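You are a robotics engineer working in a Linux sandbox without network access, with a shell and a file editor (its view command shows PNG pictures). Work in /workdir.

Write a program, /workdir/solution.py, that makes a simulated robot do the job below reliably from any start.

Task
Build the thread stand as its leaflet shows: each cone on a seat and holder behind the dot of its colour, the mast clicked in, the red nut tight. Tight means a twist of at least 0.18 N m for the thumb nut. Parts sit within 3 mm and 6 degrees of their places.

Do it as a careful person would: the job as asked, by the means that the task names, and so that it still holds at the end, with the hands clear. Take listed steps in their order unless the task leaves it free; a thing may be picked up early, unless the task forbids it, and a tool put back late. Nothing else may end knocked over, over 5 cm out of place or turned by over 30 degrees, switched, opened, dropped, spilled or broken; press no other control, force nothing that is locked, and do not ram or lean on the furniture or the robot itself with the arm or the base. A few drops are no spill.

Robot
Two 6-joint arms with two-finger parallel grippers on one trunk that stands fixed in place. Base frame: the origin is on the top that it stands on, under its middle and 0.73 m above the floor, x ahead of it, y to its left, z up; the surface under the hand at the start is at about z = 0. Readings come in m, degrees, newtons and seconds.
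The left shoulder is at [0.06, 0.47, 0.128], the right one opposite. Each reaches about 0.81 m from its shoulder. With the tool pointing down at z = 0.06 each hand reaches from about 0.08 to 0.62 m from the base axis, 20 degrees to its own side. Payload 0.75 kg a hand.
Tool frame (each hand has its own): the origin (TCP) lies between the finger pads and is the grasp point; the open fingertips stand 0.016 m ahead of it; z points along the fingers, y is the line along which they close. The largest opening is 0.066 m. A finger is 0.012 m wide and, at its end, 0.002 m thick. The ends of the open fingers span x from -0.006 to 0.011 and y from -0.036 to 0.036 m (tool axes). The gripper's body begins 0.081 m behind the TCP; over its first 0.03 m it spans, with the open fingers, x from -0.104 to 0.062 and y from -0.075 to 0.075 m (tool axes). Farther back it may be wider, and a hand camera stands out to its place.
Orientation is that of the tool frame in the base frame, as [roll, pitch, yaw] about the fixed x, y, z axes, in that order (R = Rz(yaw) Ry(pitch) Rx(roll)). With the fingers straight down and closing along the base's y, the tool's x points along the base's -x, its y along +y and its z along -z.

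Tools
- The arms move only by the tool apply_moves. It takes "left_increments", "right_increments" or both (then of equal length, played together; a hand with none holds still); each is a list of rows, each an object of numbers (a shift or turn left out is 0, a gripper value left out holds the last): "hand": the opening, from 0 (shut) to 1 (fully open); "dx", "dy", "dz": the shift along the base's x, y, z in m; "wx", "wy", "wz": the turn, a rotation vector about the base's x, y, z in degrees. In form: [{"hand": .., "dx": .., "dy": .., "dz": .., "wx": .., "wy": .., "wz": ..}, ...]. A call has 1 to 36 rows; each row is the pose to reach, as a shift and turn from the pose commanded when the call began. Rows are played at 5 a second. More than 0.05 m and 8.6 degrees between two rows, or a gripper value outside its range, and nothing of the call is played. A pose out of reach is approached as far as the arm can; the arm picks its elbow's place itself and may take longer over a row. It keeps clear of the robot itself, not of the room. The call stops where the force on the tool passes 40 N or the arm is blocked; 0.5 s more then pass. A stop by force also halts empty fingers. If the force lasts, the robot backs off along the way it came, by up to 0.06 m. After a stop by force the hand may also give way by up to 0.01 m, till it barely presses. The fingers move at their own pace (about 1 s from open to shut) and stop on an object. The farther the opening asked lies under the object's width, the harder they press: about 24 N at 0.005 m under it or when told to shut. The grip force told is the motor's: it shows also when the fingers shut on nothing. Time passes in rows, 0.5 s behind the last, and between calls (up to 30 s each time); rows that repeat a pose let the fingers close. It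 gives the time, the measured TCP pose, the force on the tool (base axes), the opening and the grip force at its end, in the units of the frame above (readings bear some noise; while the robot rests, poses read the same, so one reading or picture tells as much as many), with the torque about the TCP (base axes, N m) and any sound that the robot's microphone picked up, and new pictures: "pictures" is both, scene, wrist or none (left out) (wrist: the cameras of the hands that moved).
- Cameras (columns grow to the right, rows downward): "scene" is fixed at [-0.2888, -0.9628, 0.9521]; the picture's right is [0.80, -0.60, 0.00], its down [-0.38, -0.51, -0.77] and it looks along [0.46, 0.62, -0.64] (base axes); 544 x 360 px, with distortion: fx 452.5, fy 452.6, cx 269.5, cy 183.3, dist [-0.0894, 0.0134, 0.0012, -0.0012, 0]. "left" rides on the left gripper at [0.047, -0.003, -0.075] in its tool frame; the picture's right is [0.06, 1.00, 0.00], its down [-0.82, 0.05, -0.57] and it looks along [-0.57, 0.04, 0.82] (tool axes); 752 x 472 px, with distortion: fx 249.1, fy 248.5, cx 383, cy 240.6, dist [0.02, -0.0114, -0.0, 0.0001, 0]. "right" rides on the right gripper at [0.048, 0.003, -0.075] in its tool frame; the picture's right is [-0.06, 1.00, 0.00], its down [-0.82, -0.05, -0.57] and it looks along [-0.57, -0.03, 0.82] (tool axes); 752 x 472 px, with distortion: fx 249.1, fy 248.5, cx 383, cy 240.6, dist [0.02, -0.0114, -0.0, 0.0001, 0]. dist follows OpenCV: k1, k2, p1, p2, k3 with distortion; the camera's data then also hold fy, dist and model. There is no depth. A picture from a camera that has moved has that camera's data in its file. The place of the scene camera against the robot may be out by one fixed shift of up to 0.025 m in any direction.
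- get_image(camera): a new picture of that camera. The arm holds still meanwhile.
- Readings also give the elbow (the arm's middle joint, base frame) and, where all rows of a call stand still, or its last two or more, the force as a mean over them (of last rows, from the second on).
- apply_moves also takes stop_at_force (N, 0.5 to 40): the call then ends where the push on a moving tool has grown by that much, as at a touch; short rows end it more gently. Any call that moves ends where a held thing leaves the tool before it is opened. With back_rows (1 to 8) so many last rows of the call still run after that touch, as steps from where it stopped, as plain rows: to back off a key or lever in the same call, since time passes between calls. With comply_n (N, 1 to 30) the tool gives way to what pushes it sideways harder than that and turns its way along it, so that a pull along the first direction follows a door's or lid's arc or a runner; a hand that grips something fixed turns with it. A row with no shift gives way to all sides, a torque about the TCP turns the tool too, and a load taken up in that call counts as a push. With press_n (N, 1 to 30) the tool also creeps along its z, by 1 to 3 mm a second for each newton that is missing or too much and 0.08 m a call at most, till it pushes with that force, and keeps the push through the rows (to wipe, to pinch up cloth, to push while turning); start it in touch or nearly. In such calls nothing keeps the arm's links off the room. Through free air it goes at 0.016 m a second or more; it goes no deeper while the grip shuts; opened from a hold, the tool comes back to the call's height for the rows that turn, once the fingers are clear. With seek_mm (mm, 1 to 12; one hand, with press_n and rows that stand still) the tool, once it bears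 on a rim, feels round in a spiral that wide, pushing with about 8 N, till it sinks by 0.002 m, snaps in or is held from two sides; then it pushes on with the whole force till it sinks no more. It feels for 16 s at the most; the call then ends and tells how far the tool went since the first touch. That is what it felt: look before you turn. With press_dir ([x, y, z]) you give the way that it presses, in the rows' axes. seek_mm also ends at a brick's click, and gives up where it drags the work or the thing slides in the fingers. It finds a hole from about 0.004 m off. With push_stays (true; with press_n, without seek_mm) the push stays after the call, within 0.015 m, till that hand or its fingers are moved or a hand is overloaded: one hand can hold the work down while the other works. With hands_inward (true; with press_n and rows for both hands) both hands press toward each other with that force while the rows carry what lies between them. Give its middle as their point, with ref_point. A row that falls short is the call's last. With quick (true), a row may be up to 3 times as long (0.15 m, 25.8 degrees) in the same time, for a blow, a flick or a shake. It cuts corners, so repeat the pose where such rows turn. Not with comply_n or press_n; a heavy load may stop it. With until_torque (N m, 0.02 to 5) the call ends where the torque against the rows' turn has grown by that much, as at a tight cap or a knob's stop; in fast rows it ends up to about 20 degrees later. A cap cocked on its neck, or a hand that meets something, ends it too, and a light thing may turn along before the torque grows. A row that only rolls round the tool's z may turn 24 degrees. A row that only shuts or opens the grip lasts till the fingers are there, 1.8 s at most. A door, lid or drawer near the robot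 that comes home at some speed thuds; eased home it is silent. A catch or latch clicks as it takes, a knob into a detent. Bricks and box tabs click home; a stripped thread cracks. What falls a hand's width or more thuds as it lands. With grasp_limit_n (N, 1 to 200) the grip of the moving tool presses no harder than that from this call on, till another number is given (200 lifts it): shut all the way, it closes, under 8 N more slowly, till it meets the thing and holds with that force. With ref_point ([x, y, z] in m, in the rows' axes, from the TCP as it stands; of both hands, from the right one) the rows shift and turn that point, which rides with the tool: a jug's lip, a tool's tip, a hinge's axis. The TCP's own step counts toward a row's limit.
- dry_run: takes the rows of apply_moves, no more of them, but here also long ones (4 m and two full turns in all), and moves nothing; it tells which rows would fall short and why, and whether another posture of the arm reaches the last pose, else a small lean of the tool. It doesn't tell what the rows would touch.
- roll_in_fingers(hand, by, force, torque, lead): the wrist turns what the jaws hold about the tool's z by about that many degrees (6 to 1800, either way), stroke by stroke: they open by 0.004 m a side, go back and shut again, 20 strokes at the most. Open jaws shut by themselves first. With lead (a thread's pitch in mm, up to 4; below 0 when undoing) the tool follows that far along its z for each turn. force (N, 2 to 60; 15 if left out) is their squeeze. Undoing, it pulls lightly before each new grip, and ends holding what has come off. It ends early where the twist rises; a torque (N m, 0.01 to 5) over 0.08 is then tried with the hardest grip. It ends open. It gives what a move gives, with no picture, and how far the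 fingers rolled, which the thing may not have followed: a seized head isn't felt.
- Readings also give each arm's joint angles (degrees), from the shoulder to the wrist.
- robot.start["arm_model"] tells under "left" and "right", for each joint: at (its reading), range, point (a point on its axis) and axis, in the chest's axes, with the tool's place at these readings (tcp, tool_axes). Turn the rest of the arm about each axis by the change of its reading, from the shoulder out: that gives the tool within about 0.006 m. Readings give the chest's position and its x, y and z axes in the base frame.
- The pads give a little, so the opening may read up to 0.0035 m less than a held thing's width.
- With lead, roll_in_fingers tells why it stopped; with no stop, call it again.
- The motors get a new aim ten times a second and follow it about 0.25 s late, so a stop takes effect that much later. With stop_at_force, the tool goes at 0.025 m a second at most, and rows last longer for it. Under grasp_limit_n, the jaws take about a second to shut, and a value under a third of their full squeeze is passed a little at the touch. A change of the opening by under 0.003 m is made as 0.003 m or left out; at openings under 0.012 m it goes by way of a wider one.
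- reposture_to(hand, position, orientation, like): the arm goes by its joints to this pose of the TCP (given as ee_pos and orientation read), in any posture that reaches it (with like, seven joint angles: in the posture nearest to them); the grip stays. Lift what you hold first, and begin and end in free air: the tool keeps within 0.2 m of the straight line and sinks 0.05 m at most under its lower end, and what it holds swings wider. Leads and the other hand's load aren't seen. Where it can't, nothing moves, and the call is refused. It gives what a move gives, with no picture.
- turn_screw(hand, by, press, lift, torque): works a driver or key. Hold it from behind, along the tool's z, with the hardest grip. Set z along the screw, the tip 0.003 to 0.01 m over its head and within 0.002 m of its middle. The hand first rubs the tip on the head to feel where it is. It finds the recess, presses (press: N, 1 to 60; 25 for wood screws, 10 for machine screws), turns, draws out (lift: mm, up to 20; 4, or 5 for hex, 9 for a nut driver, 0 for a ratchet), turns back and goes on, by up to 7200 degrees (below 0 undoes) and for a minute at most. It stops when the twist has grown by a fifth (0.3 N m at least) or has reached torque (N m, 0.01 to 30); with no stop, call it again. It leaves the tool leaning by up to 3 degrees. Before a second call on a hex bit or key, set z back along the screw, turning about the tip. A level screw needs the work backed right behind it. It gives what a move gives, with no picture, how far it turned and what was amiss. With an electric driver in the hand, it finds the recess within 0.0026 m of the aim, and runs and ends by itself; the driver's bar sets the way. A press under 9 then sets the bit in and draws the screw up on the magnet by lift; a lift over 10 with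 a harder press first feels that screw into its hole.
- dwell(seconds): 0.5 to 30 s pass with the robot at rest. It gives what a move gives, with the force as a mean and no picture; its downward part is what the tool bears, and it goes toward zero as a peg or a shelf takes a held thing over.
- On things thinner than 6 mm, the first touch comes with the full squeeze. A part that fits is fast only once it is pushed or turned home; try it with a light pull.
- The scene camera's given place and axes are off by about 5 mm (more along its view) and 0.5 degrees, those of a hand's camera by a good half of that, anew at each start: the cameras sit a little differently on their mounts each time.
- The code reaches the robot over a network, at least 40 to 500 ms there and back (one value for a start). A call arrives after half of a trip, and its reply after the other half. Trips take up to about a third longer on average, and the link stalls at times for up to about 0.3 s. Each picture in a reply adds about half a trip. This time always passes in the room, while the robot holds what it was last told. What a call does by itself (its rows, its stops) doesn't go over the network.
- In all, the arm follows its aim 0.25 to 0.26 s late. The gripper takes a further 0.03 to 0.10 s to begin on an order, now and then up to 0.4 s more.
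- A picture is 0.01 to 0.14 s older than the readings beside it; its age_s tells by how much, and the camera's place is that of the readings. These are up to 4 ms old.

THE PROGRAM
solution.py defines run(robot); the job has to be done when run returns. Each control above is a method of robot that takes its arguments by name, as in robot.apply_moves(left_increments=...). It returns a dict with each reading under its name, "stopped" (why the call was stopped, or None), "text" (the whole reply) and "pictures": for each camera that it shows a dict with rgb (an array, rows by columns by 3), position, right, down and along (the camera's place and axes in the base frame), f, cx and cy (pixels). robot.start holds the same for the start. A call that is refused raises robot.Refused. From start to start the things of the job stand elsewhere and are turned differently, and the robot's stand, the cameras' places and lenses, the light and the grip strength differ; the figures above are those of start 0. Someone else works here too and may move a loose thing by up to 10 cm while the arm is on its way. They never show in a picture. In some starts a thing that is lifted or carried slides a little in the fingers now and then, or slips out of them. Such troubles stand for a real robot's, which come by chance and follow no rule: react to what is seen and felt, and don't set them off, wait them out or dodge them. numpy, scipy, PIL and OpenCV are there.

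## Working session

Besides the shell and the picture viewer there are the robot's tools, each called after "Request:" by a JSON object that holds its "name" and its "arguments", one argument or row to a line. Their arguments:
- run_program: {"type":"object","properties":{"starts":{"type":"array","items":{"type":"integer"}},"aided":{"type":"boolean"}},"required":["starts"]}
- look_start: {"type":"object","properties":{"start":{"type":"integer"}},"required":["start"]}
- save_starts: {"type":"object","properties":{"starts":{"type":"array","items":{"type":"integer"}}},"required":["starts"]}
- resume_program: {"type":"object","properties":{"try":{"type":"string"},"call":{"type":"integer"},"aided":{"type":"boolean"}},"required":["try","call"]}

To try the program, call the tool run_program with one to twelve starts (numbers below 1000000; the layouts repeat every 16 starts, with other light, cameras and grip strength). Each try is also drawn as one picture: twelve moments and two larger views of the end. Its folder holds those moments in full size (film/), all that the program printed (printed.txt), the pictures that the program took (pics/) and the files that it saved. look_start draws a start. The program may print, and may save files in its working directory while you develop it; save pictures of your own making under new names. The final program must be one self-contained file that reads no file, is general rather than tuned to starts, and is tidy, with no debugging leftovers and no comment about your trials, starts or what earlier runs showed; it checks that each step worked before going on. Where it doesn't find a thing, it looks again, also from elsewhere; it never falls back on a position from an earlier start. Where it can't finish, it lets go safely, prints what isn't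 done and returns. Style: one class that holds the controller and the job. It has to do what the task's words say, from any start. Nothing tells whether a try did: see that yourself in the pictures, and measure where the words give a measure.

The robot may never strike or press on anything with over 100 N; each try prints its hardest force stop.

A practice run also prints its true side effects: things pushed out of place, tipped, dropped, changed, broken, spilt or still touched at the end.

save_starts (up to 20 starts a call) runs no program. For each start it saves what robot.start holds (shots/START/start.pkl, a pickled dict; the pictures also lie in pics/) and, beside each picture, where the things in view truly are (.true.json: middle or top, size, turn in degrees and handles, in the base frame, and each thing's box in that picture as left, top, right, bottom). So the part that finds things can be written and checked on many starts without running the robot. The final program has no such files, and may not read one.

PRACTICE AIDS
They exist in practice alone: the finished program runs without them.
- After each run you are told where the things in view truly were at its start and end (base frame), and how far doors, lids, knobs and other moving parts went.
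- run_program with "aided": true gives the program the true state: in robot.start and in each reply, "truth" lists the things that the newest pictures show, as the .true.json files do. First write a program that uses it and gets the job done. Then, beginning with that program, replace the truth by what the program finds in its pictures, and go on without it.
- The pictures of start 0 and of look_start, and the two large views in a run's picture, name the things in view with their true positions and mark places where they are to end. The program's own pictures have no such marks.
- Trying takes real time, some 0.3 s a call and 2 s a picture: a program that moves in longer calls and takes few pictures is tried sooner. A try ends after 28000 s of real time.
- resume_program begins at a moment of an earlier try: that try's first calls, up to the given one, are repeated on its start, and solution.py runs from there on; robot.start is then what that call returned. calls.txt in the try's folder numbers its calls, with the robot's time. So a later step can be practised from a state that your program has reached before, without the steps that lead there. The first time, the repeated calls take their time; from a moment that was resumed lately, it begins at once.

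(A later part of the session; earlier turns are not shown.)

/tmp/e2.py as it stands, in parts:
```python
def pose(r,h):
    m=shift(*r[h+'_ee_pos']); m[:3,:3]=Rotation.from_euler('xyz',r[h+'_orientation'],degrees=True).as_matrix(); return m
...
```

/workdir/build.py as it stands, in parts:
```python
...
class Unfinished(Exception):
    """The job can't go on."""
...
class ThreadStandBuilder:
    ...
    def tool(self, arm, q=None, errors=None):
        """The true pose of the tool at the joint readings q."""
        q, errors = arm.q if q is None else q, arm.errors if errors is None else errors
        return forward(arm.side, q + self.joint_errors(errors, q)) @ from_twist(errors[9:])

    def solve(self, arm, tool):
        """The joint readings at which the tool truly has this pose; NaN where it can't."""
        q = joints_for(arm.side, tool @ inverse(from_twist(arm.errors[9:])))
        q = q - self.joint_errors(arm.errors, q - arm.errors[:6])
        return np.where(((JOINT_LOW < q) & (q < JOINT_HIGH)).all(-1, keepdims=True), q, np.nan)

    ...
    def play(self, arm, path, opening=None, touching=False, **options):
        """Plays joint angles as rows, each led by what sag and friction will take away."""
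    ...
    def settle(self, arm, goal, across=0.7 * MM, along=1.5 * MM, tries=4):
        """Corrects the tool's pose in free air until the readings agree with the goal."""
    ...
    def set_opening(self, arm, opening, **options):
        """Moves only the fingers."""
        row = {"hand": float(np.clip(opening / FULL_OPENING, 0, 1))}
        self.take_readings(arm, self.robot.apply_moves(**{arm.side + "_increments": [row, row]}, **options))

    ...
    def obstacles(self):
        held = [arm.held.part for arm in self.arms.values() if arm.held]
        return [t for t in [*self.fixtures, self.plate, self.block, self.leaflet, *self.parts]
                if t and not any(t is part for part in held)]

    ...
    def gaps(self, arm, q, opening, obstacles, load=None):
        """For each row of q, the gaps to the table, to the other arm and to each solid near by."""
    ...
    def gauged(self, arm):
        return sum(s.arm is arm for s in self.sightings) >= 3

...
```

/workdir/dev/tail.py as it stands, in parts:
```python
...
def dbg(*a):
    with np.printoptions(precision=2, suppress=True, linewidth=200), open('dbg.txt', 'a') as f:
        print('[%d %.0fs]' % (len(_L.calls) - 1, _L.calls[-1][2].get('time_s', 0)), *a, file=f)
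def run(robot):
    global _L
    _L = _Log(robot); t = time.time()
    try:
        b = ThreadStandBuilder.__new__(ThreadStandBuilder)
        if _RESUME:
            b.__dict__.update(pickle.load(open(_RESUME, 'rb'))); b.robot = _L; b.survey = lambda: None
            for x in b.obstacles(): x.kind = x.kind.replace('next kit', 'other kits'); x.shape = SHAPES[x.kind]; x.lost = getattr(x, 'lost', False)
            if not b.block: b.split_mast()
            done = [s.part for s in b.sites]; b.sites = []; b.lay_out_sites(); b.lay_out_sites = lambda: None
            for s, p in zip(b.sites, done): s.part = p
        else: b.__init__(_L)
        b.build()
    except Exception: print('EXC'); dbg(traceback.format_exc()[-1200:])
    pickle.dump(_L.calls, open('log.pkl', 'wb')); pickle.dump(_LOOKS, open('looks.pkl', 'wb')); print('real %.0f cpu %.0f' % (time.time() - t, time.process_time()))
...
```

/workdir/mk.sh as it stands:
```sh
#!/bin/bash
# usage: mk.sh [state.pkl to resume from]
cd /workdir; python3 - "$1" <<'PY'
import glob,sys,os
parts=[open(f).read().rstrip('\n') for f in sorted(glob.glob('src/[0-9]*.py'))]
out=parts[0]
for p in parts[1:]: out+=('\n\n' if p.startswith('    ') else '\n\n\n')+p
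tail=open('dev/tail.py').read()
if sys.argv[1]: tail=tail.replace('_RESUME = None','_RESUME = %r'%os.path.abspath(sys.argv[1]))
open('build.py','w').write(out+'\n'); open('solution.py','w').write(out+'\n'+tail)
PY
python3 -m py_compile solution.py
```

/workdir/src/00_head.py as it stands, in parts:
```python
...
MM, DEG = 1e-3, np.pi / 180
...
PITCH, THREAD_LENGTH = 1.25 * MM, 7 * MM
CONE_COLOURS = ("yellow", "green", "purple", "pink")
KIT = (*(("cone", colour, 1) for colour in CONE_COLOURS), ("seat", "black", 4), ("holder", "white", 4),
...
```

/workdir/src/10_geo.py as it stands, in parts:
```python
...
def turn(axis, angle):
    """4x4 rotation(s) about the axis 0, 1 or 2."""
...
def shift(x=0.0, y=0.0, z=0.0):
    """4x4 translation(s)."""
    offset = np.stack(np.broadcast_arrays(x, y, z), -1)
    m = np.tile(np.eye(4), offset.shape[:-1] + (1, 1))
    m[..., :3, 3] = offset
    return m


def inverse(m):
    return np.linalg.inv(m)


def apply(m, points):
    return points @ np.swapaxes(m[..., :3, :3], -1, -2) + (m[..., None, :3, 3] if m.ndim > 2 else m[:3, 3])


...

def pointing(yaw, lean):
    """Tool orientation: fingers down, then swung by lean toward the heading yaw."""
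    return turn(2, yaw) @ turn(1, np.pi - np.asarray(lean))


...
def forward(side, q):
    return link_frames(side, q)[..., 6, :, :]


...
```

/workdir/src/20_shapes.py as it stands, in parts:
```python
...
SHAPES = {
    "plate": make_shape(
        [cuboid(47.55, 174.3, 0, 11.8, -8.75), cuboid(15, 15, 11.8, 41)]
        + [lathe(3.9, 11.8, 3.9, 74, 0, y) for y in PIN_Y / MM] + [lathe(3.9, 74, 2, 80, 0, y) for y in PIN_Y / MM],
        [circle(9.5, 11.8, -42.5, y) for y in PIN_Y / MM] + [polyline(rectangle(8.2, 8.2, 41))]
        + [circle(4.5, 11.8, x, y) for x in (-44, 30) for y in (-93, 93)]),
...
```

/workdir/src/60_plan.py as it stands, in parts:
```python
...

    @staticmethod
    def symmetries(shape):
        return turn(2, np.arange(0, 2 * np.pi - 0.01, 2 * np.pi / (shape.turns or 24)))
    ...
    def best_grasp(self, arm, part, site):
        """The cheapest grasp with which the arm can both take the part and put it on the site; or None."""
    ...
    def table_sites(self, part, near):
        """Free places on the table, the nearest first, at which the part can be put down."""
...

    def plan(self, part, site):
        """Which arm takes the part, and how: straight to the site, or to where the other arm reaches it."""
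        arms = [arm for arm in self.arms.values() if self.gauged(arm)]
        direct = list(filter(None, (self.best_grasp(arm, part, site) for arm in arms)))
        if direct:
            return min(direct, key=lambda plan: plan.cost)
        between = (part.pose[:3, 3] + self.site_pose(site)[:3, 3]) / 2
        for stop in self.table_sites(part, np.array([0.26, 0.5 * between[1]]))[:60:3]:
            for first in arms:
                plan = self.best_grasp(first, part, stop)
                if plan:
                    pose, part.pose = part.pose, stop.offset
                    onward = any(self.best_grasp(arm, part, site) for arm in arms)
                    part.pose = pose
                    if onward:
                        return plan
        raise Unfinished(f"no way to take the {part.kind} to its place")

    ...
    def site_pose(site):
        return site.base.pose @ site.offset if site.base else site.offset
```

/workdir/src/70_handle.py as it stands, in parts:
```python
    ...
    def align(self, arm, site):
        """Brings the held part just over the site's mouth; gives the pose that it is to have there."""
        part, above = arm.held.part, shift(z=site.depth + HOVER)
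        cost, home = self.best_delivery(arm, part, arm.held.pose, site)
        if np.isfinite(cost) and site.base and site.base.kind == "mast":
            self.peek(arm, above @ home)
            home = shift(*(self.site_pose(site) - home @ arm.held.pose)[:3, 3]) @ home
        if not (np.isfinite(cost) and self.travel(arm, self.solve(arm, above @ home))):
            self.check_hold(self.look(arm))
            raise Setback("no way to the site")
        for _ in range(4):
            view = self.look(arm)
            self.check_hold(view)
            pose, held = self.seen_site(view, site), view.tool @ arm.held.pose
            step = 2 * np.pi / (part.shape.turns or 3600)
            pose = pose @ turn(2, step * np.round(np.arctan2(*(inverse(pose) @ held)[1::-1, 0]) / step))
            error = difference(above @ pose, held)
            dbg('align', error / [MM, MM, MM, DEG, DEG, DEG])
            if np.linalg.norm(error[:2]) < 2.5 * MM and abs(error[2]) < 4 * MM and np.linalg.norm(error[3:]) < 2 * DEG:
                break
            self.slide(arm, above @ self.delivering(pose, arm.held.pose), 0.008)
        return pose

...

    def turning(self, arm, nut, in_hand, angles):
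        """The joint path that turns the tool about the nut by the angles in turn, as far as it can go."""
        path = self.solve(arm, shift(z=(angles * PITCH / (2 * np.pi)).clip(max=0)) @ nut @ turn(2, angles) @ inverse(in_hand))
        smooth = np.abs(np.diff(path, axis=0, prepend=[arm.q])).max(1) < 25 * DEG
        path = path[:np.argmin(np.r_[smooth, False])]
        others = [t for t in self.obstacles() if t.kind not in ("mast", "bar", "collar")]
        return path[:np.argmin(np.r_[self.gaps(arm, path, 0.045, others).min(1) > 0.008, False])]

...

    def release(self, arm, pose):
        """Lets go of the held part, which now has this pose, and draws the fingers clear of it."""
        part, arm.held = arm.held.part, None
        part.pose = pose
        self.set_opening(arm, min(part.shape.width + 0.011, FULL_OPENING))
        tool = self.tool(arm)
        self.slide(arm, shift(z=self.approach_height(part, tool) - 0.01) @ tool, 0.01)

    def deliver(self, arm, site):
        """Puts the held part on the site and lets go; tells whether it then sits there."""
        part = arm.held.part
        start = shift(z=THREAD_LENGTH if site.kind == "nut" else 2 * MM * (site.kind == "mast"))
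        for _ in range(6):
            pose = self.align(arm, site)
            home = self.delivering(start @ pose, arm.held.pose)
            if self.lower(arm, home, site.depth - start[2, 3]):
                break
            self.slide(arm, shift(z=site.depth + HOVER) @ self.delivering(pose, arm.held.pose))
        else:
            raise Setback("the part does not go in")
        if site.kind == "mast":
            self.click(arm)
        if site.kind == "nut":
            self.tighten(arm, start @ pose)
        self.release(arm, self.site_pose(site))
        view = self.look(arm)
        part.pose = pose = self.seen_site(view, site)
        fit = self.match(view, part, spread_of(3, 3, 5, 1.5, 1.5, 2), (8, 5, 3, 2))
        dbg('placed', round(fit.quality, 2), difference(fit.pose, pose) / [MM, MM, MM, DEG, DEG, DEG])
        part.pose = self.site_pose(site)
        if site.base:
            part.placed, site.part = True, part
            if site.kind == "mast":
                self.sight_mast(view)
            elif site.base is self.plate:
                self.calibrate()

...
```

Request:
{"name": "resume_program", "arguments": {
  "try": "014_start3",
  "call": 303,
  "aided": true
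}}

```text
start 3: the program ran to its end; ended at 514 s after 17 calls; force stops 0; side effects: ts nut is still touched; picture: runs/016_start3/film.png
truly, at the start (base frame, m): cone seat middle [0.329, -0.142, 0.006], turned -97.0 degrees; cone holder middle [0.265, -0.068, 0.021], turned -107.0 degrees; overlock thread cone middle [0.276, -0.716, 0.054], turned -92.0 degrees; cone seat middle [0.345, -0.026, 0.006], turned -80.0 degrees; cone holder middle [0.202, -0.179, 0.021], turned -84.0 degrees; overlock thread cone middle [0.546, -0.609, 0.054], turned -123.0 degrees; cone seat middle [0.425, -0.146, 0.006], turned -117.0 degrees; cone holder middle [0.292, -0.359, 0.021], turned -92.0 degrees; overlock thread cone middle [0.282, -0.576, 0.054], turned -88.0 degrees; cone seat middle [0.442, -0.058, 0.006], turned -92.0 degrees; cone holder middle [0.232, -0.25, 0.021], turned -179.0 degrees; overlock thread cone middle [0.416, -0.666, 0.054], turned -119.0 degrees; thread guide bar middle [0.104, -0.218, 0.006], turned -72.0 degrees; brass collar middle [0.287, -0.46, 0.005], turned -136.0 degrees; square mast middle [0.188, -0.591, 0.111], turned -69.0 degrees; thumb nut middle [0.238, -0.409, 0.008], turned -87.0 degrees
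truly, at the end (base frame, m): cone seat middle [0.41, -0.432, 0.018], turned 143.0 degrees; overlock thread cone middle [0.41, -0.246, 0.077], turned -2.0 degrees; cone seat middle [0.41, -0.246, 0.018], turned -66.0 degrees; overlock thread cone middle [0.411, -0.326, 0.077], turned -79.0 degrees; cone seat middle [0.41, -0.513, 0.018], turned 139.0 degrees; overlock thread cone middle [0.41, -0.432, 0.077], turned -58.0 degrees; cone seat middle [0.41, -0.327, 0.018], turned -49.0 degrees; overlock thread cone middle [0.41, -0.514, 0.077], turned -75.0 degrees; thread guide bar middle [0.41, -0.38, 0.183], turned -90.0 degrees; brass collar middle [0.41, -0.38, 0.194], turned -107.0 degrees; square mast middle [0.41, -0.38, 0.113], turned 0.0 degrees; thumb nut middle [0.409, -0.38, 0.226], turned -103.0 degrees; thread stand leaflet middle [0.615, -0.306, 0.133], turned -91.0 degrees; return spring middle [0.26, 0.275, 0.013], turned -90.0 degrees; palm knob middle [0.26, 0.205, 0.013], turned -90.0 degrees; press lever middle [0.325, 0.16, 0.015], turned -90.0 degrees
EXC
real 19 cpu 3
```

```bash
cd /workdir; cat runs/016_start3/dbg.txt | cut -c1-230 | tail -n +6
```

```text
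[10 502s] in hand 0.76 33 [-0.29  0.27  0.07 -0.06 -0.13 -0.01]
[12 509s] mast 0.9 250 [-0.39 -0.04 -0.08 -0.03 -0.25  0.46]
[14 511s] in hand 0.79 33 [ 0.05 -0.1   0.07 -0.05 -0.1   0.  ]
[14 511s] align [ 2.51 -0.32  1.75 -0.31 -0.39 -0.  ]
[16 513s] in hand 0.82 33 [-0.04 -0.01  0.01 -0.02 -0.21 -0.  ]
[16 513s] align [-0.85  0.12 -0.84  0.04  0.5  -0.  ]
[17 514s] mouth [ 0.31  0.4  -0.32 -0.08  0.3  -0.07]
[17 514s] Traceback (most recent call last):
  File "solution.py", line 1401, in run
    b.build()
    ~~~~~~~^^
  File "solution.py", line 1358, in build
    self.install(site)
    ~~~~~~~~~~~~^^^^^^
  File "solution.py", line 1415, in _install
    pickle.dump({k: v for k, v in s.__dict__.items() if k != 'robot' and not callable(v)}, open('state_%d.pkl' % (len(_L.calls) - 1), 'wb')); return _inst(s, site)
                                                                                                                                                     ~~~~~^^^^^^^^^
  File "solution.py", line 1335, in install
    self.deliver(plan.arm, plan.site)
    ~~~~~~~~~~~~^^^^^^^^^^^^^^^^^^^^^
  File "solution.py", line 1304, in deliver
    if self.lower(arm, home, site.depth - start[2, 3]):
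       ~~~~~~~~~~^^^^^^^^^^^^^^^^^^^^^^^^^^^^^^^^^^^^^
  File "solution.py", line 1238, in lower
    for height in [depth - 0.011] * (depth > 0.014) + [0]:
                  ~~~~~~~~~~~~~~~~^~~~~~~~~~~~~~~~~
TypeError: can't multiply sequence by non-int of type 'numpy.bool'
```

```bash
cd /workdir; sed -i 's/for height in \[depth - 0.011\] \* (depth > 0.014) + \[0\]:/for height in (depth - 0.011, 0) if depth > 0.014 else (0,):/' src/70_handle.py; sed -i 's/traceback.format_exc()\[-1200:\]/traceback.format_exc()[-600:]/' dev/tail.py; ./mk.sh runs/014_start3/state_59.pkl
```

```text
(no output)
```

Request:
{"name": "resume_program", "arguments": {
  "try": "014_start3",
  "call": 303,
  "aided": true
}}

```text
start 3: the program ran to its end; ended at 729 s after 83 calls; force stops 0; side effects: none; picture: runs/017_start3/film.png
truly, at the start (base frame, m): cone seat middle [0.329, -0.142, 0.006], turned -97.0 degrees; cone holder middle [0.265, -0.068, 0.021], turned -107.0 degrees; overlock thread cone middle [0.276, -0.716, 0.054], turned -92.0 degrees; cone seat middle [0.345, -0.026, 0.006], turned -80.0 degrees; cone holder middle [0.202, -0.179, 0.021], turned -84.0 degrees; overlock thread cone middle [0.546, -0.609, 0.054], turned -123.0 degrees; cone seat middle [0.425, -0.146, 0.006], turned -117.0 degrees; cone holder middle [0.292, -0.359, 0.021], turned -92.0 degrees; overlock thread cone middle [0.282, -0.576, 0.054], turned -88.0 degrees; cone seat middle [0.442, -0.058, 0.006], turned -92.0 degrees; cone holder middle [0.232, -0.25, 0.021], turned -179.0 degrees; overlock thread cone middle [0.416, -0.666, 0.054], turned -119.0 degrees; thread guide bar middle [0.104, -0.218, 0.006], turned -72.0 degrees; brass collar middle [0.287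, -0.46, 0.005], turned -136.0 degrees; square mast middle [0.188, -0.591, 0.111], turned -69.0 degrees; thumb nut middle [0.238, -0.409, 0.008], turned -87.0 degrees
truly, at the end (base frame, m): cone seat middle [0.41, -0.432, 0.018], turned 143.0 degrees; overlock thread cone middle [0.41, -0.246, 0.077], turned -2.0 degrees; cone seat middle [0.41, -0.246, 0.018], turned -66.0 degrees; overlock thread cone middle [0.411, -0.326, 0.077], turned -79.0 degrees; cone seat middle [0.41, -0.513, 0.018], turned 139.0 degrees; overlock thread cone middle [0.41, -0.432, 0.077], turned -58.0 degrees; cone seat middle [0.41, -0.327, 0.018], turned -49.0 degrees; overlock thread cone middle [0.41, -0.514, 0.077], turned -75.0 degrees; thread guide bar middle [0.41, -0.38, 0.183], turned -90.0 degrees; brass collar middle [0.41, -0.38, 0.194], turned -107.0 degrees; square mast middle [0.41, -0.38, 0.113], turned 0.0 degrees; thumb nut middle [0.41, -0.38, 0.207], turned -119.0 degrees; return spring middle [0.26, 0.275, 0.013], turned -90.0 degrees; palm knob middle [0.26, 0.205, 0.013], turned -90.0 degrees; mast block middle [0.188, -0.591, 0.02], turned -69.0 degrees; press lever middle [0.325, 0.16, 0.015], turned -90.0 degrees
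real 178 cpu 4
```

```bash
cd /workdir; cat runs/017_start3/dbg.txt | cut -c1-230 | tail -n +12
```

```text
[17 522s] turn [ 407.28 -385.67  205.34] 156 [9.5, 1.9, 1.2] [0.18, -0.18, 0.1] 0.0301 [] [(0.214, 108.0)]
[24 547s] turn [ 407.05 -385.58  204.99] 156 [11.9, 0.7, 3.4] [0.14, 0.15, 0.09] 0.0307 [] [(0.213, 152.0)]
[30 576s] turn [ 407.49 -385.62  203.5 ] 156 [14.5, 1.0, 5.1] [0.08, 0.14, 0.06] 0.0301 [] [(0.212, -161.0)]
[37 604s] turn [ 407.78 -385.44  204.51] 156 [14.6, 2.3, 8.9] [-0.12, 0.1, 0.04] 0.0307 [] [(0.211, -116.0)]
[43 632s] turn [ 407.01 -385.78  200.11] 156 [11.2, 2.0, 5.0] [0.1, 0.18, 0.07] 0.0301 [] [(0.21, -70.0)]
[49 658s] turn [ 407.34 -385.4   198.89] 156 [14.4, 2.5, 3.3] [0.08, 0.06, 0.05] 0.031 [] [(0.209, -25.0)]
[55 685s] turn [ 407.38 -385.65  198.3 ] 156 [16.1, 1.7, 5.1] [0.17, -0.04, 0.02] 0.0301 [] [(0.207, 20.0)]
[60 704s] STOP apply_moves stopped in row 18 (right hand): the torque grew by the amount asked; the commanded pose is now the measured one
[60 704s] turn [ 407.45 -384.87  198.01] -40 [2.7, 1.2, 2.1] [-0.09, 0.31, -0.21] 0.0307 [] [(0.207, -99.0)]
[61 705s] tight [ 407.41 -384.62  198.01] -39 [2.3, -0.3, 0.7] [0.16, 0.2, 0.31] 0.0307 [] [(0.207, -100.0)]
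[62 706s] tight [ 407.59 -384.61  197.92] -36 [4.3, -0.1, 4.8] [0.12, 0.43, 0.33] 0.0307 [] [(0.207, -102.0)]
[63 707s] tight [ 407.72 -384.58  197.92] -33 [5.0, -0.6, 5.0] [0.06, 0.39, 0.36] 0.0307 [] [(0.207, -105.0)]
[64 708s] tight [ 407.84 -384.37  198.14] -30 [1.7, 0.2, 1.1] [0.06, 0.16, 0.35] 0.0307 [] [(0.207, -106.0)]
[65 709s] undo [ 407.87 -384.53  198.12] -33 [-1.4, 1.2, -0.5] [-0.21, -0.23, -0.29] 0.0307 [] [(0.207, -103.0)]
[66 710s] undo [ 407.86 -384.4   198.09] -40 [-3.2, 0.4, 0.3] [-0.22, -0.55, -0.23] 0.0307 [] [(0.207, -97.0)]
[67 711s] undo [ 407.94 -384.4   197.96] -46 [-3.7, -1.0, 0.0] [-0.18, -0.55, -0.17] 0.0307 [] [(0.207, -91.0)]
[68 712s] undo [ 407.74 -384.42  197.96] -52 [-3.8, 0.3, 0.4] [-0.22, -0.45, -0.12] 0.0307 [] [(0.207, -84.0)]
[70 714s] tight [ 408.18 -384.12  197.64] -26 [8.9, 0.7, 6.6] [-0.02, 0.4, 0.29] 0.0304 [] [(0.207, -104.0)]
[71 716s] tight [ 408.06 -384.26  197.65] -23 [8.1, 0.3, 6.6] [0.1, 0.28, 0.16] 0.0304 [] [(0.207, -104.0)]
[72 716s] tight [ 408.08 -384.44  197.68] -20 [4.6, -0.7, 1.8] [0.11, 0.32, 0.28] 0.0301 [] [(0.207, -104.0)]
[73 718s] tight [ 408.16 -384.49  197.71] -18 [5.8, -0.3, 4.0] [-0.1, 0.43, 0.34] 0.0301 [] [(0.207, -106.0)]
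[74 719s] tight [ 408.29 -384.52  197.71] -15 [4.5, -1.4, 1.6] [0.23, 0.33, 0.39] 0.0301 [] [(0.207, -108.0)]
[75 720s] tight [ 408.9  -384.34  197.39] -12 [11.2, 1.0, 10.1] [0.03, 0.54, 0.48] 0.0301 [] [(0.207, -110.0)]
[76 721s] tight [ 408.81 -384.34  197.41] -9 [10.5, -0.2, 6.4] [0.29, 0.43, 0.51] 0.0301 [] [(0.207, -112.0)]
[77 722s] tight [ 408.89 -384.42  197.29] -6 [5.6, -0.6, 2.4] [0.25, 0.0, 0.56] 0.0301 [] [(0.207, -114.0)]
[78 723s] tight [ 408.91 -384.72  197.6 ] -3 [9.9, -1.1, 4.0] [0.19, 0.37, 0.63] 0.0301 [] [(0.207, -117.0)]
[79 724s] tight [ 409.21 -384.82  197.44] 0 [9.4, -1.4, 3.1] [0.26, 0.33, 0.66] 0.0301 [] [(0.207, -119.0)]
[82 727s] placed 0.7 [-1.08 -0.28  1.63  0.06 -0.28 -0.  ]
```

```bash
cd /workdir; python3 - <<'E'
s=open('src/70_handle.py').read()
i=s.index("    def turning(self"); j=s.index("    def release(self")
s=s[:i]+'''    def turning(self, arm, stud, step):
        """The joint path that turns the tool about the stud in such steps, as far as it can go."""
        angles = step * np.arange(46)
        yaw = yaw_of(inverse(stud) @ self.tool(arm) @ arm.held.pose)
        nuts = stud @ shift(z=angles.clip(max=0) * PITCH / (2 * np.pi)) @ turn(2, yaw + angles)
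        path = self.solve(arm, nuts @ inverse(arm.held.pose))[1:]
        path = path[:np.argmin(np.r_[np.abs(np.diff(path, axis=0, prepend=[arm.q])).max(1) < 25 * DEG, False])]
        others = [t for t in self.obstacles() if t.kind not in ("mast", "bar", "collar")]
        return path[:np.argmin(np.r_[self.gaps(arm, path, 0.045, others).min(1) > 0.008, False])]

    def twist(self, arm, reply):
        """The torque against clockwise turning, as the wrist's last joint bears it."""
        return -np.dot(reply[arm.side + "_moment"], forward(arm.side, arm.q)[:3, 2])

    def tighten(self, arm, stud):
        """Screws the held nut down from this pose, stroke by stroke; tells whether it got tight."""
        drag, turned = [], 0.0
        for _ in range(40):
            nut = stud @ shift(z=-min(turned * PITCH / (2 * np.pi), THREAD_LENGTH) - MM)
            path = self.turning(arm, nut, -7 * DEG)[:-2]
            if len(path):
                reply = self.play(arm, path, touching=True, until_torque=0.15)
                dbg('turn', len(path), apply(self.tool(arm), arm.held.pose[:3, 3]) * 1000, round(arm.q[5] / DEG), reply[arm.side + '_contact_force'], round(self.twist(arm, reply), 2), reply[arm.side + '_width'])
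                if reply["stopped"]:
                    twists = [0]
                    for q in self.turning(arm, nut, -3 * DEG)[:9]:
                        twists.append(self.twist(arm, self.play(arm, [q, q], touching=True)) - np.median(drag or [0.07]))
                        dbg('tight', round(twists[-1], 2), round(arm.q[5] / DEG))
                        if min(twists[-2:]) > TIGHT:
                            return True
                else:
                    drag.append(self.twist(arm, reply))
                    turned += 7 * DEG * len(path)
            if turned * PITCH / (2 * np.pi) > 2.2 * THREAD_LENGTH:
                break
            self.set_opening(arm, SHAPES["nut"].width + 0.012)
            arm.held.pose[:2, 3] = 0 if arm.held.pose[2, 2] < -0.999 else arm.held.pose[:2, 3]
            path = self.turning(arm, nut, 7 * DEG)
            if len(path):
                self.play(arm, path)
                self.settle(arm, self.tool(arm, path[-1]), 0.8 * MM, 2 * MM, 2)
            self.set_opening(arm, 0)
            if arm.opening < SHAPES["nut"].width - 5 * MM:
                break
        return False

'''+s[j:]
s=s.replace("np.arctan2(*(inverse(pose) @ held)[1::-1, 0])","yaw_of(inverse(pose) @ held)")
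s=s.replace("            self.tighten(arm, start @ pose)","            dbg('TIGHT', self.tighten(arm, start @ pose))")
open('src/70_handle.py','w').write(s)
s=open('src/10_geo.py').read()
s=s.replace('''def pointing(''','''def yaw_of(m):
    return np.arctan2(m[1, 0], m[0, 0])


def pointing(''')
open('src/10_geo.py','w').write(s)
s=open('src/00_head.py').read()
s=s.replace("CONE_COLOURS =","TIGHT = 0.28  # N m, well above the 0.18 asked for\nCONE_COLOURS =",1)
open('src/00_head.py','w').write(s)
s=open('src/60_plan.py').read()
i=s.index("        between = (part"); j=s.index("    @staticmethod\n    def site_pose")
s=s[:i]+'''        between, relays = (part.pose[:3, 3] + self.site_pose(site)[:3, 3]) / 2, []
        for stop in self.table_sites(part, np.array([0.26, 0.5 * between[1]]))[:60:4]:
            first = self.cheapest(part, stop)
            if first:
                pose, part.pose = part.pose, stop.offset
                onward = self.cheapest(part, site)
                part.pose = pose
                relays += [(first.cost + onward.cost, first)] if onward else []
            if len(relays) > 4:
                break
        if not relays:
            raise Unfinished(f"no way to take the {part.kind} to its place")
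        return min(relays, key=lambda relay: relay[0])[1]

'''+s[j:]
i=s.index("    def plan(self"); j=s.index("        between, relays")
s=s[:i]+'''    def cheapest(self, part, site):
        plans = filter(None, (self.best_grasp(arm, part, site) for arm in self.arms.values() if self.gauged(arm)))
        return min(plans, key=lambda plan: plan.cost, default=None)

    def plan(self, part, site):
        """Which arm takes the part, and how: straight to the site, or to where the other arm reaches it."""
        direct = self.cheapest(part, site)
        if direct:
            return direct
'''+s[j:]
open('src/60_plan.py','w').write(s)
E
./mk.sh
cat > dev/summ.py <<'E'
"one-screen summary of runs"
import sys,glob,re,numpy as np
for d in sorted(sum((glob.glob(f'/workdir/runs/{a}*') for a in sys.argv[1:]),[]),key=lambda d:(d.split('/')[-1][:3],int(d.split('start')[1]))):
    L=open(d+'/dbg.txt').read().split('\n'); out=[]
    nums=lambda l:np.array([float(x) for x in l.split('[')[2].split(']')[0].split()])
    for l in L:
        w=l.split()
        if len(w)<3 or not l.startswith('['): continue
        k=w[2]; at=w[0][1:]
        if k=='PLAN': cur=w[3]; out.append(f"{w[3][:2]}{'L' if 'left' in l else ''}{w[-3] if w[-3]!='0' else ''}{'>t' if w[-1]=='table' else ''}")
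        elif k in('STOP',): out.append(f"<{at} {l.split('hand): ')[-1][:42] if 'hand)' in l else l[14:70]}>")
        elif k=='SETBACK': out.append(f"<{at} SB {' '.join(w[3:])}>")
        elif k=='again': out.append(f"<{at} again {' '.join(w[3:])}>")
        elif k=='lowered' and nums(l)[2]>3.5: out.append(f"<{at} blocked {nums(l)[2]:.0f}>")
        elif k=='in' and (np.abs(nums(l)[:3]).max()>2.5 or np.abs(nums(l)[3:]).max()>3 or float(w[4])<.5): out.append(f"<{at} hand {w[4]} {nums(l).round().astype(int)}>")
        elif k=='placed' and (float(w[3])<.55 or np.abs(nums(l)[:3]).max()>2.5): out.append(f"<{at} placed {w[3]} {nums(l).round().astype(int)}>")
        elif k=='at' and np.abs(nums(l)[:3]).max()>2.2: out.append(f"<{at} grasp {nums(l)[:3].round().astype(int)}>")
        elif k=='plate' and w[3]=='None': out.append('<noplate>')
        elif k=='press' and w[3]!='12': out.append(f'<press {w[3]}>')
        elif k=='TIGHT': out.append('TIGHT '+w[3])
        elif k=='route' and w[-1]=='None': out.append(f'<{at} noroute>')
        elif k=='Traceback': out.append('EXC '+[x for x in L if x][-1])
    print(d.split('/')[-1],' '.join(out),'\n')
E
python3 dev/summ.py 011
```

```text
011_start0 seL10 <41 hand 0.47 [  4   0   3   0 -10   0]> <43 hand 0.48 [ 0  0  0 -1 -1  0]> seL20 <68 blocked 8> se30 se10 <111 SB no way to the site> EXC <run_path>.Setback: no way to the site 

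011_start3 se <27 hand 0.7 [ 1  0  1  0 -5  0]> se10 <54 hand 0.52 [  3   0   3   0 -10   0]> <56 hand 0.46 [ 1  0 -1 -1 -3  0]> <58 hand 0.43 [0 0 0 0 0 0]> se <75 hand 0.72 [ 2  0  1  0 -5  0]> se <94 hand 0.74 [ 1  1  1  0 -5  0]> ho <109 grasp [-1 -1 -2]> <112 hand 0.74 [-3 -1  6 -1  4  0]> <120 placed 0.64 [-1 -1  5  1 -2  0]> ho <129 hand 0.76 [-3 -1  6 -1  3  0]> <139 placed 0.66 [ 0  0  5  2 -1  0]> ho <148 hand 0.74 [-2 -1  5  0  3  0]> <156 placed 0.67 [ 0 -1  5  2 -1  0]> ho <165 hand 0.78 [-2  1  5  0  3  0]> <173 placed 0.67 [-1  0  6 -1 -2  0]> co co co-12 co 
```

Request:
{"name": "run_program", "arguments": {
  "starts": [0,1,2,4],
  "aided": true
}}

```text
start 0: the program ran to its end; ended at 550 s after 344 calls; force stops 0; side effects: ts mast is still touched; picture: runs/018_start0/film.png
truly, at the start (base frame, m): cone seat middle [0.259, 0.037, 0.006], turned -109.0 degrees; cone holder middle [0.243, 0.148, 0.021], turned -91.0 degrees; overlock thread cone middle [0.319, -0.448, 0.054], turned -89.0 degrees; cone seat middle [0.32, 0.205, 0.006], turned -65.0 degrees; cone holder middle [0.091, 0.028, 0.021], turned -121.0 degrees; overlock thread cone middle [0.446, -0.495, 0.054], turned 131.0 degrees; cone seat middle [0.321, 0.12, 0.006], turned -88.0 degrees; cone holder middle [0.234, -0.127, 0.021], turned -77.0 degrees; overlock thread cone middle [0.298, -0.365, 0.054], turned -76.0 degrees; cone seat middle [0.451, 0.229, 0.006], turned -130.0 degrees; cone holder middle [0.166, -0.04, 0.021], turned -100.0 degrees; overlock thread cone middle [0.414, -0.407, 0.054], turned -101.0 degrees; thread guide bar middle [0.428, -0.148, 0.006], turned 84.0 degrees; brass collar middle [0.151, -0.152, 0.005], turned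 99.0 degrees; square mast middle [0.113, -0.301, 0.111], turned -122.0 degrees; thumb nut middle [0.255, -0.219, 0.008], turned -46.0 degrees
truly, at the end (base frame, m): cone seat middle [0.361, -0.264, 0.018], turned -156.0 degrees; cone holder middle [0.361, 0.004, 0.044], turned -93.0 degrees; overlock thread cone middle [0.361, 0.004, 0.077], turned -59.0 degrees; cone seat middle [0.36, -0.077, 0.018], turned -34.0 degrees; overlock thread cone middle [0.36, -0.078, 0.077], turned -153.0 degrees; cone seat middle [0.36, -0.182, 0.018], turned -103.0 degrees; cone holder middle [0.36, -0.264, 0.044], turned -105.0 degrees; overlock thread cone middle [0.359, -0.181, 0.077], turned -46.0 degrees; cone seat middle [0.359, 0.004, 0.018], turned -143.0 degrees; cone holder middle [0.36, -0.182, 0.044], turned -114.0 degrees; overlock thread cone middle [0.359, -0.264, 0.077], turned -71.0 degrees; thread guide bar middle [0.428, -0.148, 0.006], turned 84.0 degrees; brass collar middle [0.151, -0.152, 0.005], turned 99.0 degrees; square mast middle [0.36, -0.126, 0.152], turned -91.0 degrees; thread stand leaflet middle [0.572, -0.169, 0.133], turned -91.0 degrees; press ram middle [0.355, 0.399, 0.054], turned -90.0 degrees
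EXC
real 349 cpu 37

start 1: the program ran to its end; ended at 135 s after 67 calls; force stops 0; side effects: none; picture: runs/018_start1/film.png
truly, at the start (base frame, m): cone seat middle [0.295, 0.189, 0.006], turned -89.0 degrees; cone holder middle [0.144, 0.136, 0.021], turned -91.0 degrees; overlock thread cone middle [0.27, -0.42, 0.054], turned -107.0 degrees; cone seat middle [0.346, 0.277, 0.006], turned -93.0 degrees; cone holder middle [0.145, 0.071, 0.021], turned -91.0 degrees; overlock thread cone middle [0.399, -0.398, 0.054], turned -89.0 degrees; cone seat middle [0.426, 0.155, 0.006], turned -90.0 degrees; cone holder middle [0.254, 0.064, 0.021], turned -87.0 degrees; overlock thread cone middle [0.262, -0.284, 0.054], turned -76.0 degrees; cone seat middle [0.563, 0.199, 0.006], turned -127.0 degrees; cone holder middle [0.226, -0.052, 0.021], turned -102.0 degrees; overlock thread cone middle [0.344, -0.311, 0.054], turned -100.0 degrees; thread guide bar middle [0.322, -0.06, 0.006], turned -90.0 degrees; brass collar middle [0.116, -0.019, 0.005], turned -26.0 degrees; square mast middle [0.135, -0.192, 0.111], turned -109.0 degrees; thumb nut middle [0.258, -0.208, 0.008], turned -50.0 degrees
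truly, at the end (base frame, m): cone seat middle [0.295, 0.189, 0.006], turned -89.0 degrees; cone holder middle [0.144, 0.136, 0.021], turned -91.0 degrees; overlock thread cone middle [0.27, -0.42, 0.054], turned -107.0 degrees; cone seat middle [0.41, 0.053, 0.018], turned -91.0 degrees; cone holder middle [0.145, 0.071, 0.021], turned -91.0 degrees; overlock thread cone middle [0.399, -0.398, 0.054], turned -89.0 degrees; cone seat middle [0.426, 0.155, 0.006], turned -90.0 degrees; cone holder middle [0.254, 0.064, 0.021], turned -87.0 degrees; overlock thread cone middle [0.262, -0.284, 0.054], turned -76.0 degrees; cone seat middle [0.41, -0.028, 0.018], turned -143.0 degrees; cone holder middle [0.226, -0.052, 0.021], turned -102.0 degrees; overlock thread cone middle [0.344, -0.311, 0.054], turned -100.0 degrees; thread guide bar middle [0.322, -0.06, 0.006], turned -90.0 degrees; brass collar middle [0.116, -0.019, 0.005], turned -26.0 degrees; square mast middle [0.135, -0.192, 0.111], turned -109.0 degrees; thumb nut middle [0.258, -0.208, 0.008], turned -50.0 degrees
EXC
real 102 cpu 19

start 2: the program ran to its end; ended at 209 s after 102 calls; force stops 0; side effects: none; picture: runs/018_start2/film.png
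truly, at the start (base frame, m): cone seat middle [0.337, 0.098, 0.006], turned -85.0 degrees; cone holder middle [0.289, 0.21, 0.021], turned 75.0 degrees; overlock thread cone middle [0.316, -0.489, 0.054], turned -67.0 degrees; cone seat middle [0.361, 0.208, 0.006], turned -108.0 degrees; cone holder middle [0.14, 0.007, 0.021], turned -59.0 degrees; overlock thread cone middle [0.402, -0.483, 0.054], turned -88.0 degrees; cone seat middle [0.425, 0.092, 0.006], turned -95.0 degrees; cone holder middle [0.201, 0.024, 0.021], turned -94.0 degrees; overlock thread cone middle [0.306, -0.371, 0.054], turned -112.0 degrees; cone seat middle [0.578, 0.19, 0.006], turned -110.0 degrees; cone holder middle [0.217, -0.065, 0.021], turned -121.0 degrees; overlock thread cone middle [0.438, -0.394, 0.054], turned -100.0 degrees; thread guide bar middle [0.306, -0.103, 0.006], turned -90.0 degrees; brass collar middle [0.481, -0.069, 0.005], turned -151.0 degrees; square mast middle [0.149, -0.215, 0.111], turned -101.0 degrees; thumb nut middle [0.252, -0.149, 0.008], turned -84.0 degrees
truly, at the end (base frame, m): cone seat middle [0.41, -0.182, 0.018], turned -22.0 degrees; cone holder middle [0.289, 0.21, 0.021], turned 75.0 degrees; overlock thread cone middle [0.316, -0.489, 0.054], turned -67.0 degrees; cone seat middle [0.41, 0.004, 0.018], turned -136.0 degrees; cone holder middle [0.14, 0.007, 0.021], turned -59.0 degrees; overlock thread cone middle [0.402, -0.483, 0.054], turned -88.0 degrees; cone seat middle [0.425, 0.092, 0.006], turned -95.0 degrees; cone holder middle [0.201, 0.024, 0.021], turned -94.0 degrees; overlock thread cone middle [0.306, -0.371, 0.054], turned -112.0 degrees; cone seat middle [0.41, -0.078, 0.018], turned -100.0 degrees; cone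 holder middle [0.217, -0.065, 0.021], turned -121.0 degrees; overlock thread cone middle [0.438, -0.394, 0.054], turned -100.0 degrees; thread guide bar middle [0.306, -0.103, 0.006], turned -90.0 degrees; brass collar middle [0.481, -0.069, 0.005], turned -151.0 degrees; square mast middle [0.149, -0.215, 0.111], turned -101.0 degrees; thumb nut middle [0.252, -0.149, 0.008], turned -84.0 degrees
EXC
real 149 cpu 28

start 4: the program ran to its end; ended at 105 s after 49 calls; force stops 0; side effects: none; picture: runs/018_start4/film.png
truly, at the start (base frame, m): cone seat middle [0.322, 0.152, 0.006], turned -74.0 degrees; cone holder middle [0.105, 0.052, 0.021], turned -62.0 degrees; overlock thread cone middle [0.353, -0.45, 0.054], turned -61.0 degrees; cone seat middle [0.33, 0.25, 0.006], turned -71.0 degrees; cone holder middle [0.165, 0.107, 0.021], turned -101.0 degrees; overlock thread cone middle [0.466, -0.463, 0.054], turned -66.0 degrees; cone seat middle [0.412, 0.155, 0.006], turned -89.0 degrees; cone holder middle [0.189, 0.048, 0.021], turned -99.0 degrees; overlock thread cone middle [0.25, -0.338, 0.054], turned -56.0 degrees; cone seat middle [0.58, 0.214, 0.006], turned -116.0 degrees; cone holder middle [0.287, -0.039, 0.021], turned -121.0 degrees; overlock thread cone middle [0.42, -0.351, 0.054], turned -109.0 degrees; thread guide bar middle [0.164, -0.103, 0.006], turned -3.0 degrees; brass collar middle [0.161, -0.034, 0.005], turned -34.0 degrees; square mast middle [0.16, -0.218, 0.111], turned -96.0 degrees; thumb nut middle [0.296, -0.22, 0.008], turned -96.0 degrees
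truly, at the end (base frame, m): cone seat middle [0.322, 0.152, 0.006], turned -74.0 degrees; cone holder middle [0.105, 0.052, 0.021], turned -62.0 degrees; overlock thread cone middle [0.353, -0.45, 0.054], turned -61.0 degrees; cone seat middle [0.41, 0.054, 0.018], turned -72.0 degrees; cone holder middle [0.165, 0.107, 0.021], turned -101.0 degrees; overlock thread cone middle [0.466, -0.463, 0.054], turned -66.0 degrees; cone seat middle [0.412, 0.155, 0.006], turned -89.0 degrees; cone holder middle [0.189, 0.048, 0.021], turned -99.0 degrees; overlock thread cone middle [0.25, -0.338, 0.054], turned -56.0 degrees; cone seat middle [0.669, 0.173, 0.006], turned -112.0 degrees; cone holder middle [0.287, -0.039, 0.021], turned -121.0 degrees; overlock thread cone middle [0.42, -0.351, 0.054], turned -109.0 degrees; thread guide bar middle [0.164, -0.103, 0.006], turned -3.0 degrees; brass collar middle [0.161, -0.034, 0.005], turned -34.0 degrees; square mast middle [0.16, -0.218, 0.111], turned -96.0 degrees; thumb nut middle [0.296, -0.22, 0.008], turned -96.0 degrees
EXC
real 80 cpu 18
```

```bash
cd /workdir; python3 dev/summ.py 018
```

```text
018_start0 seL10 seL20 <71 blocked 4> se30 <82 grasp [ 0 -1 -2]> se10 <97 again 0.01 [ 3.36 -2.08 0.92]> <97 SB the part is not where it was> <100 again 0.84 [-90.88 22.97 0.46]> se10 hoL10 ho-12 <147 grasp [-1  0 -3]> ho ho co10 <213 blocked 4> co co co ma <286 grasp [ 0  1 -3]> <289 hand 0.8 [-3  1  5  0  0 -2]> <301 blocked 10> <308 blocked 11> <315 blocked 11> <329 blocked 10> <334 blocked 10> <343 blocked 10> <344 SB the part does not go in> 

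018_start1 seL10 seL20 se40 <67 noroute> <67 SB no way to the part> se40 <67 noroute> <67 SB no way to the part> se40 <67 noroute> <67 SB no way to the part> se40 <67 noroute> <67 SB no way to the part> se40 <67 noroute> <67 SB no way to the part> se40 <67 noroute> <67 SB no way to the part> EXC <run_path>.Unfinished: seat 

018_start2 seL10 <45 blocked 6> seL30 <60 again 0.13 [-84.62 -50.9 0.1 ]> <60 SB the part is not where it was> <62 again 0.84 [-86.09 -39.21 1.75]> seL30 se30 <98 blocked 4> <99 blocked 4> se30 <102 noroute> <102 SB no way to the part> se30 <102 noroute> <102 SB no way to the part> se30 <102 noroute> <102 SB no way to the part> se30 <102 noroute> <102 SB no way to the part> se30 <102 noroute> <102 SB no way to the part> se30 <102 noroute> <102 SB no way to the part> EXC <run_path>.Unfinished: seat 

018_start4 seL seL20 <49 again 0.97 [ 88.83 -40.7 0.5 ]> <49 SB the part is not where it was> seL30 <49 noroute> <49 SB no way to the part> seL30 <49 noroute> <49 SB no way to the part> seL30 <49 noroute> <49 SB no way to the part> seL30 <49 noroute> <49 SB no way to the part> seL30 <49 noroute> <49 SB no way to the part> EXC <run_path>.Unfinished: seat 
```

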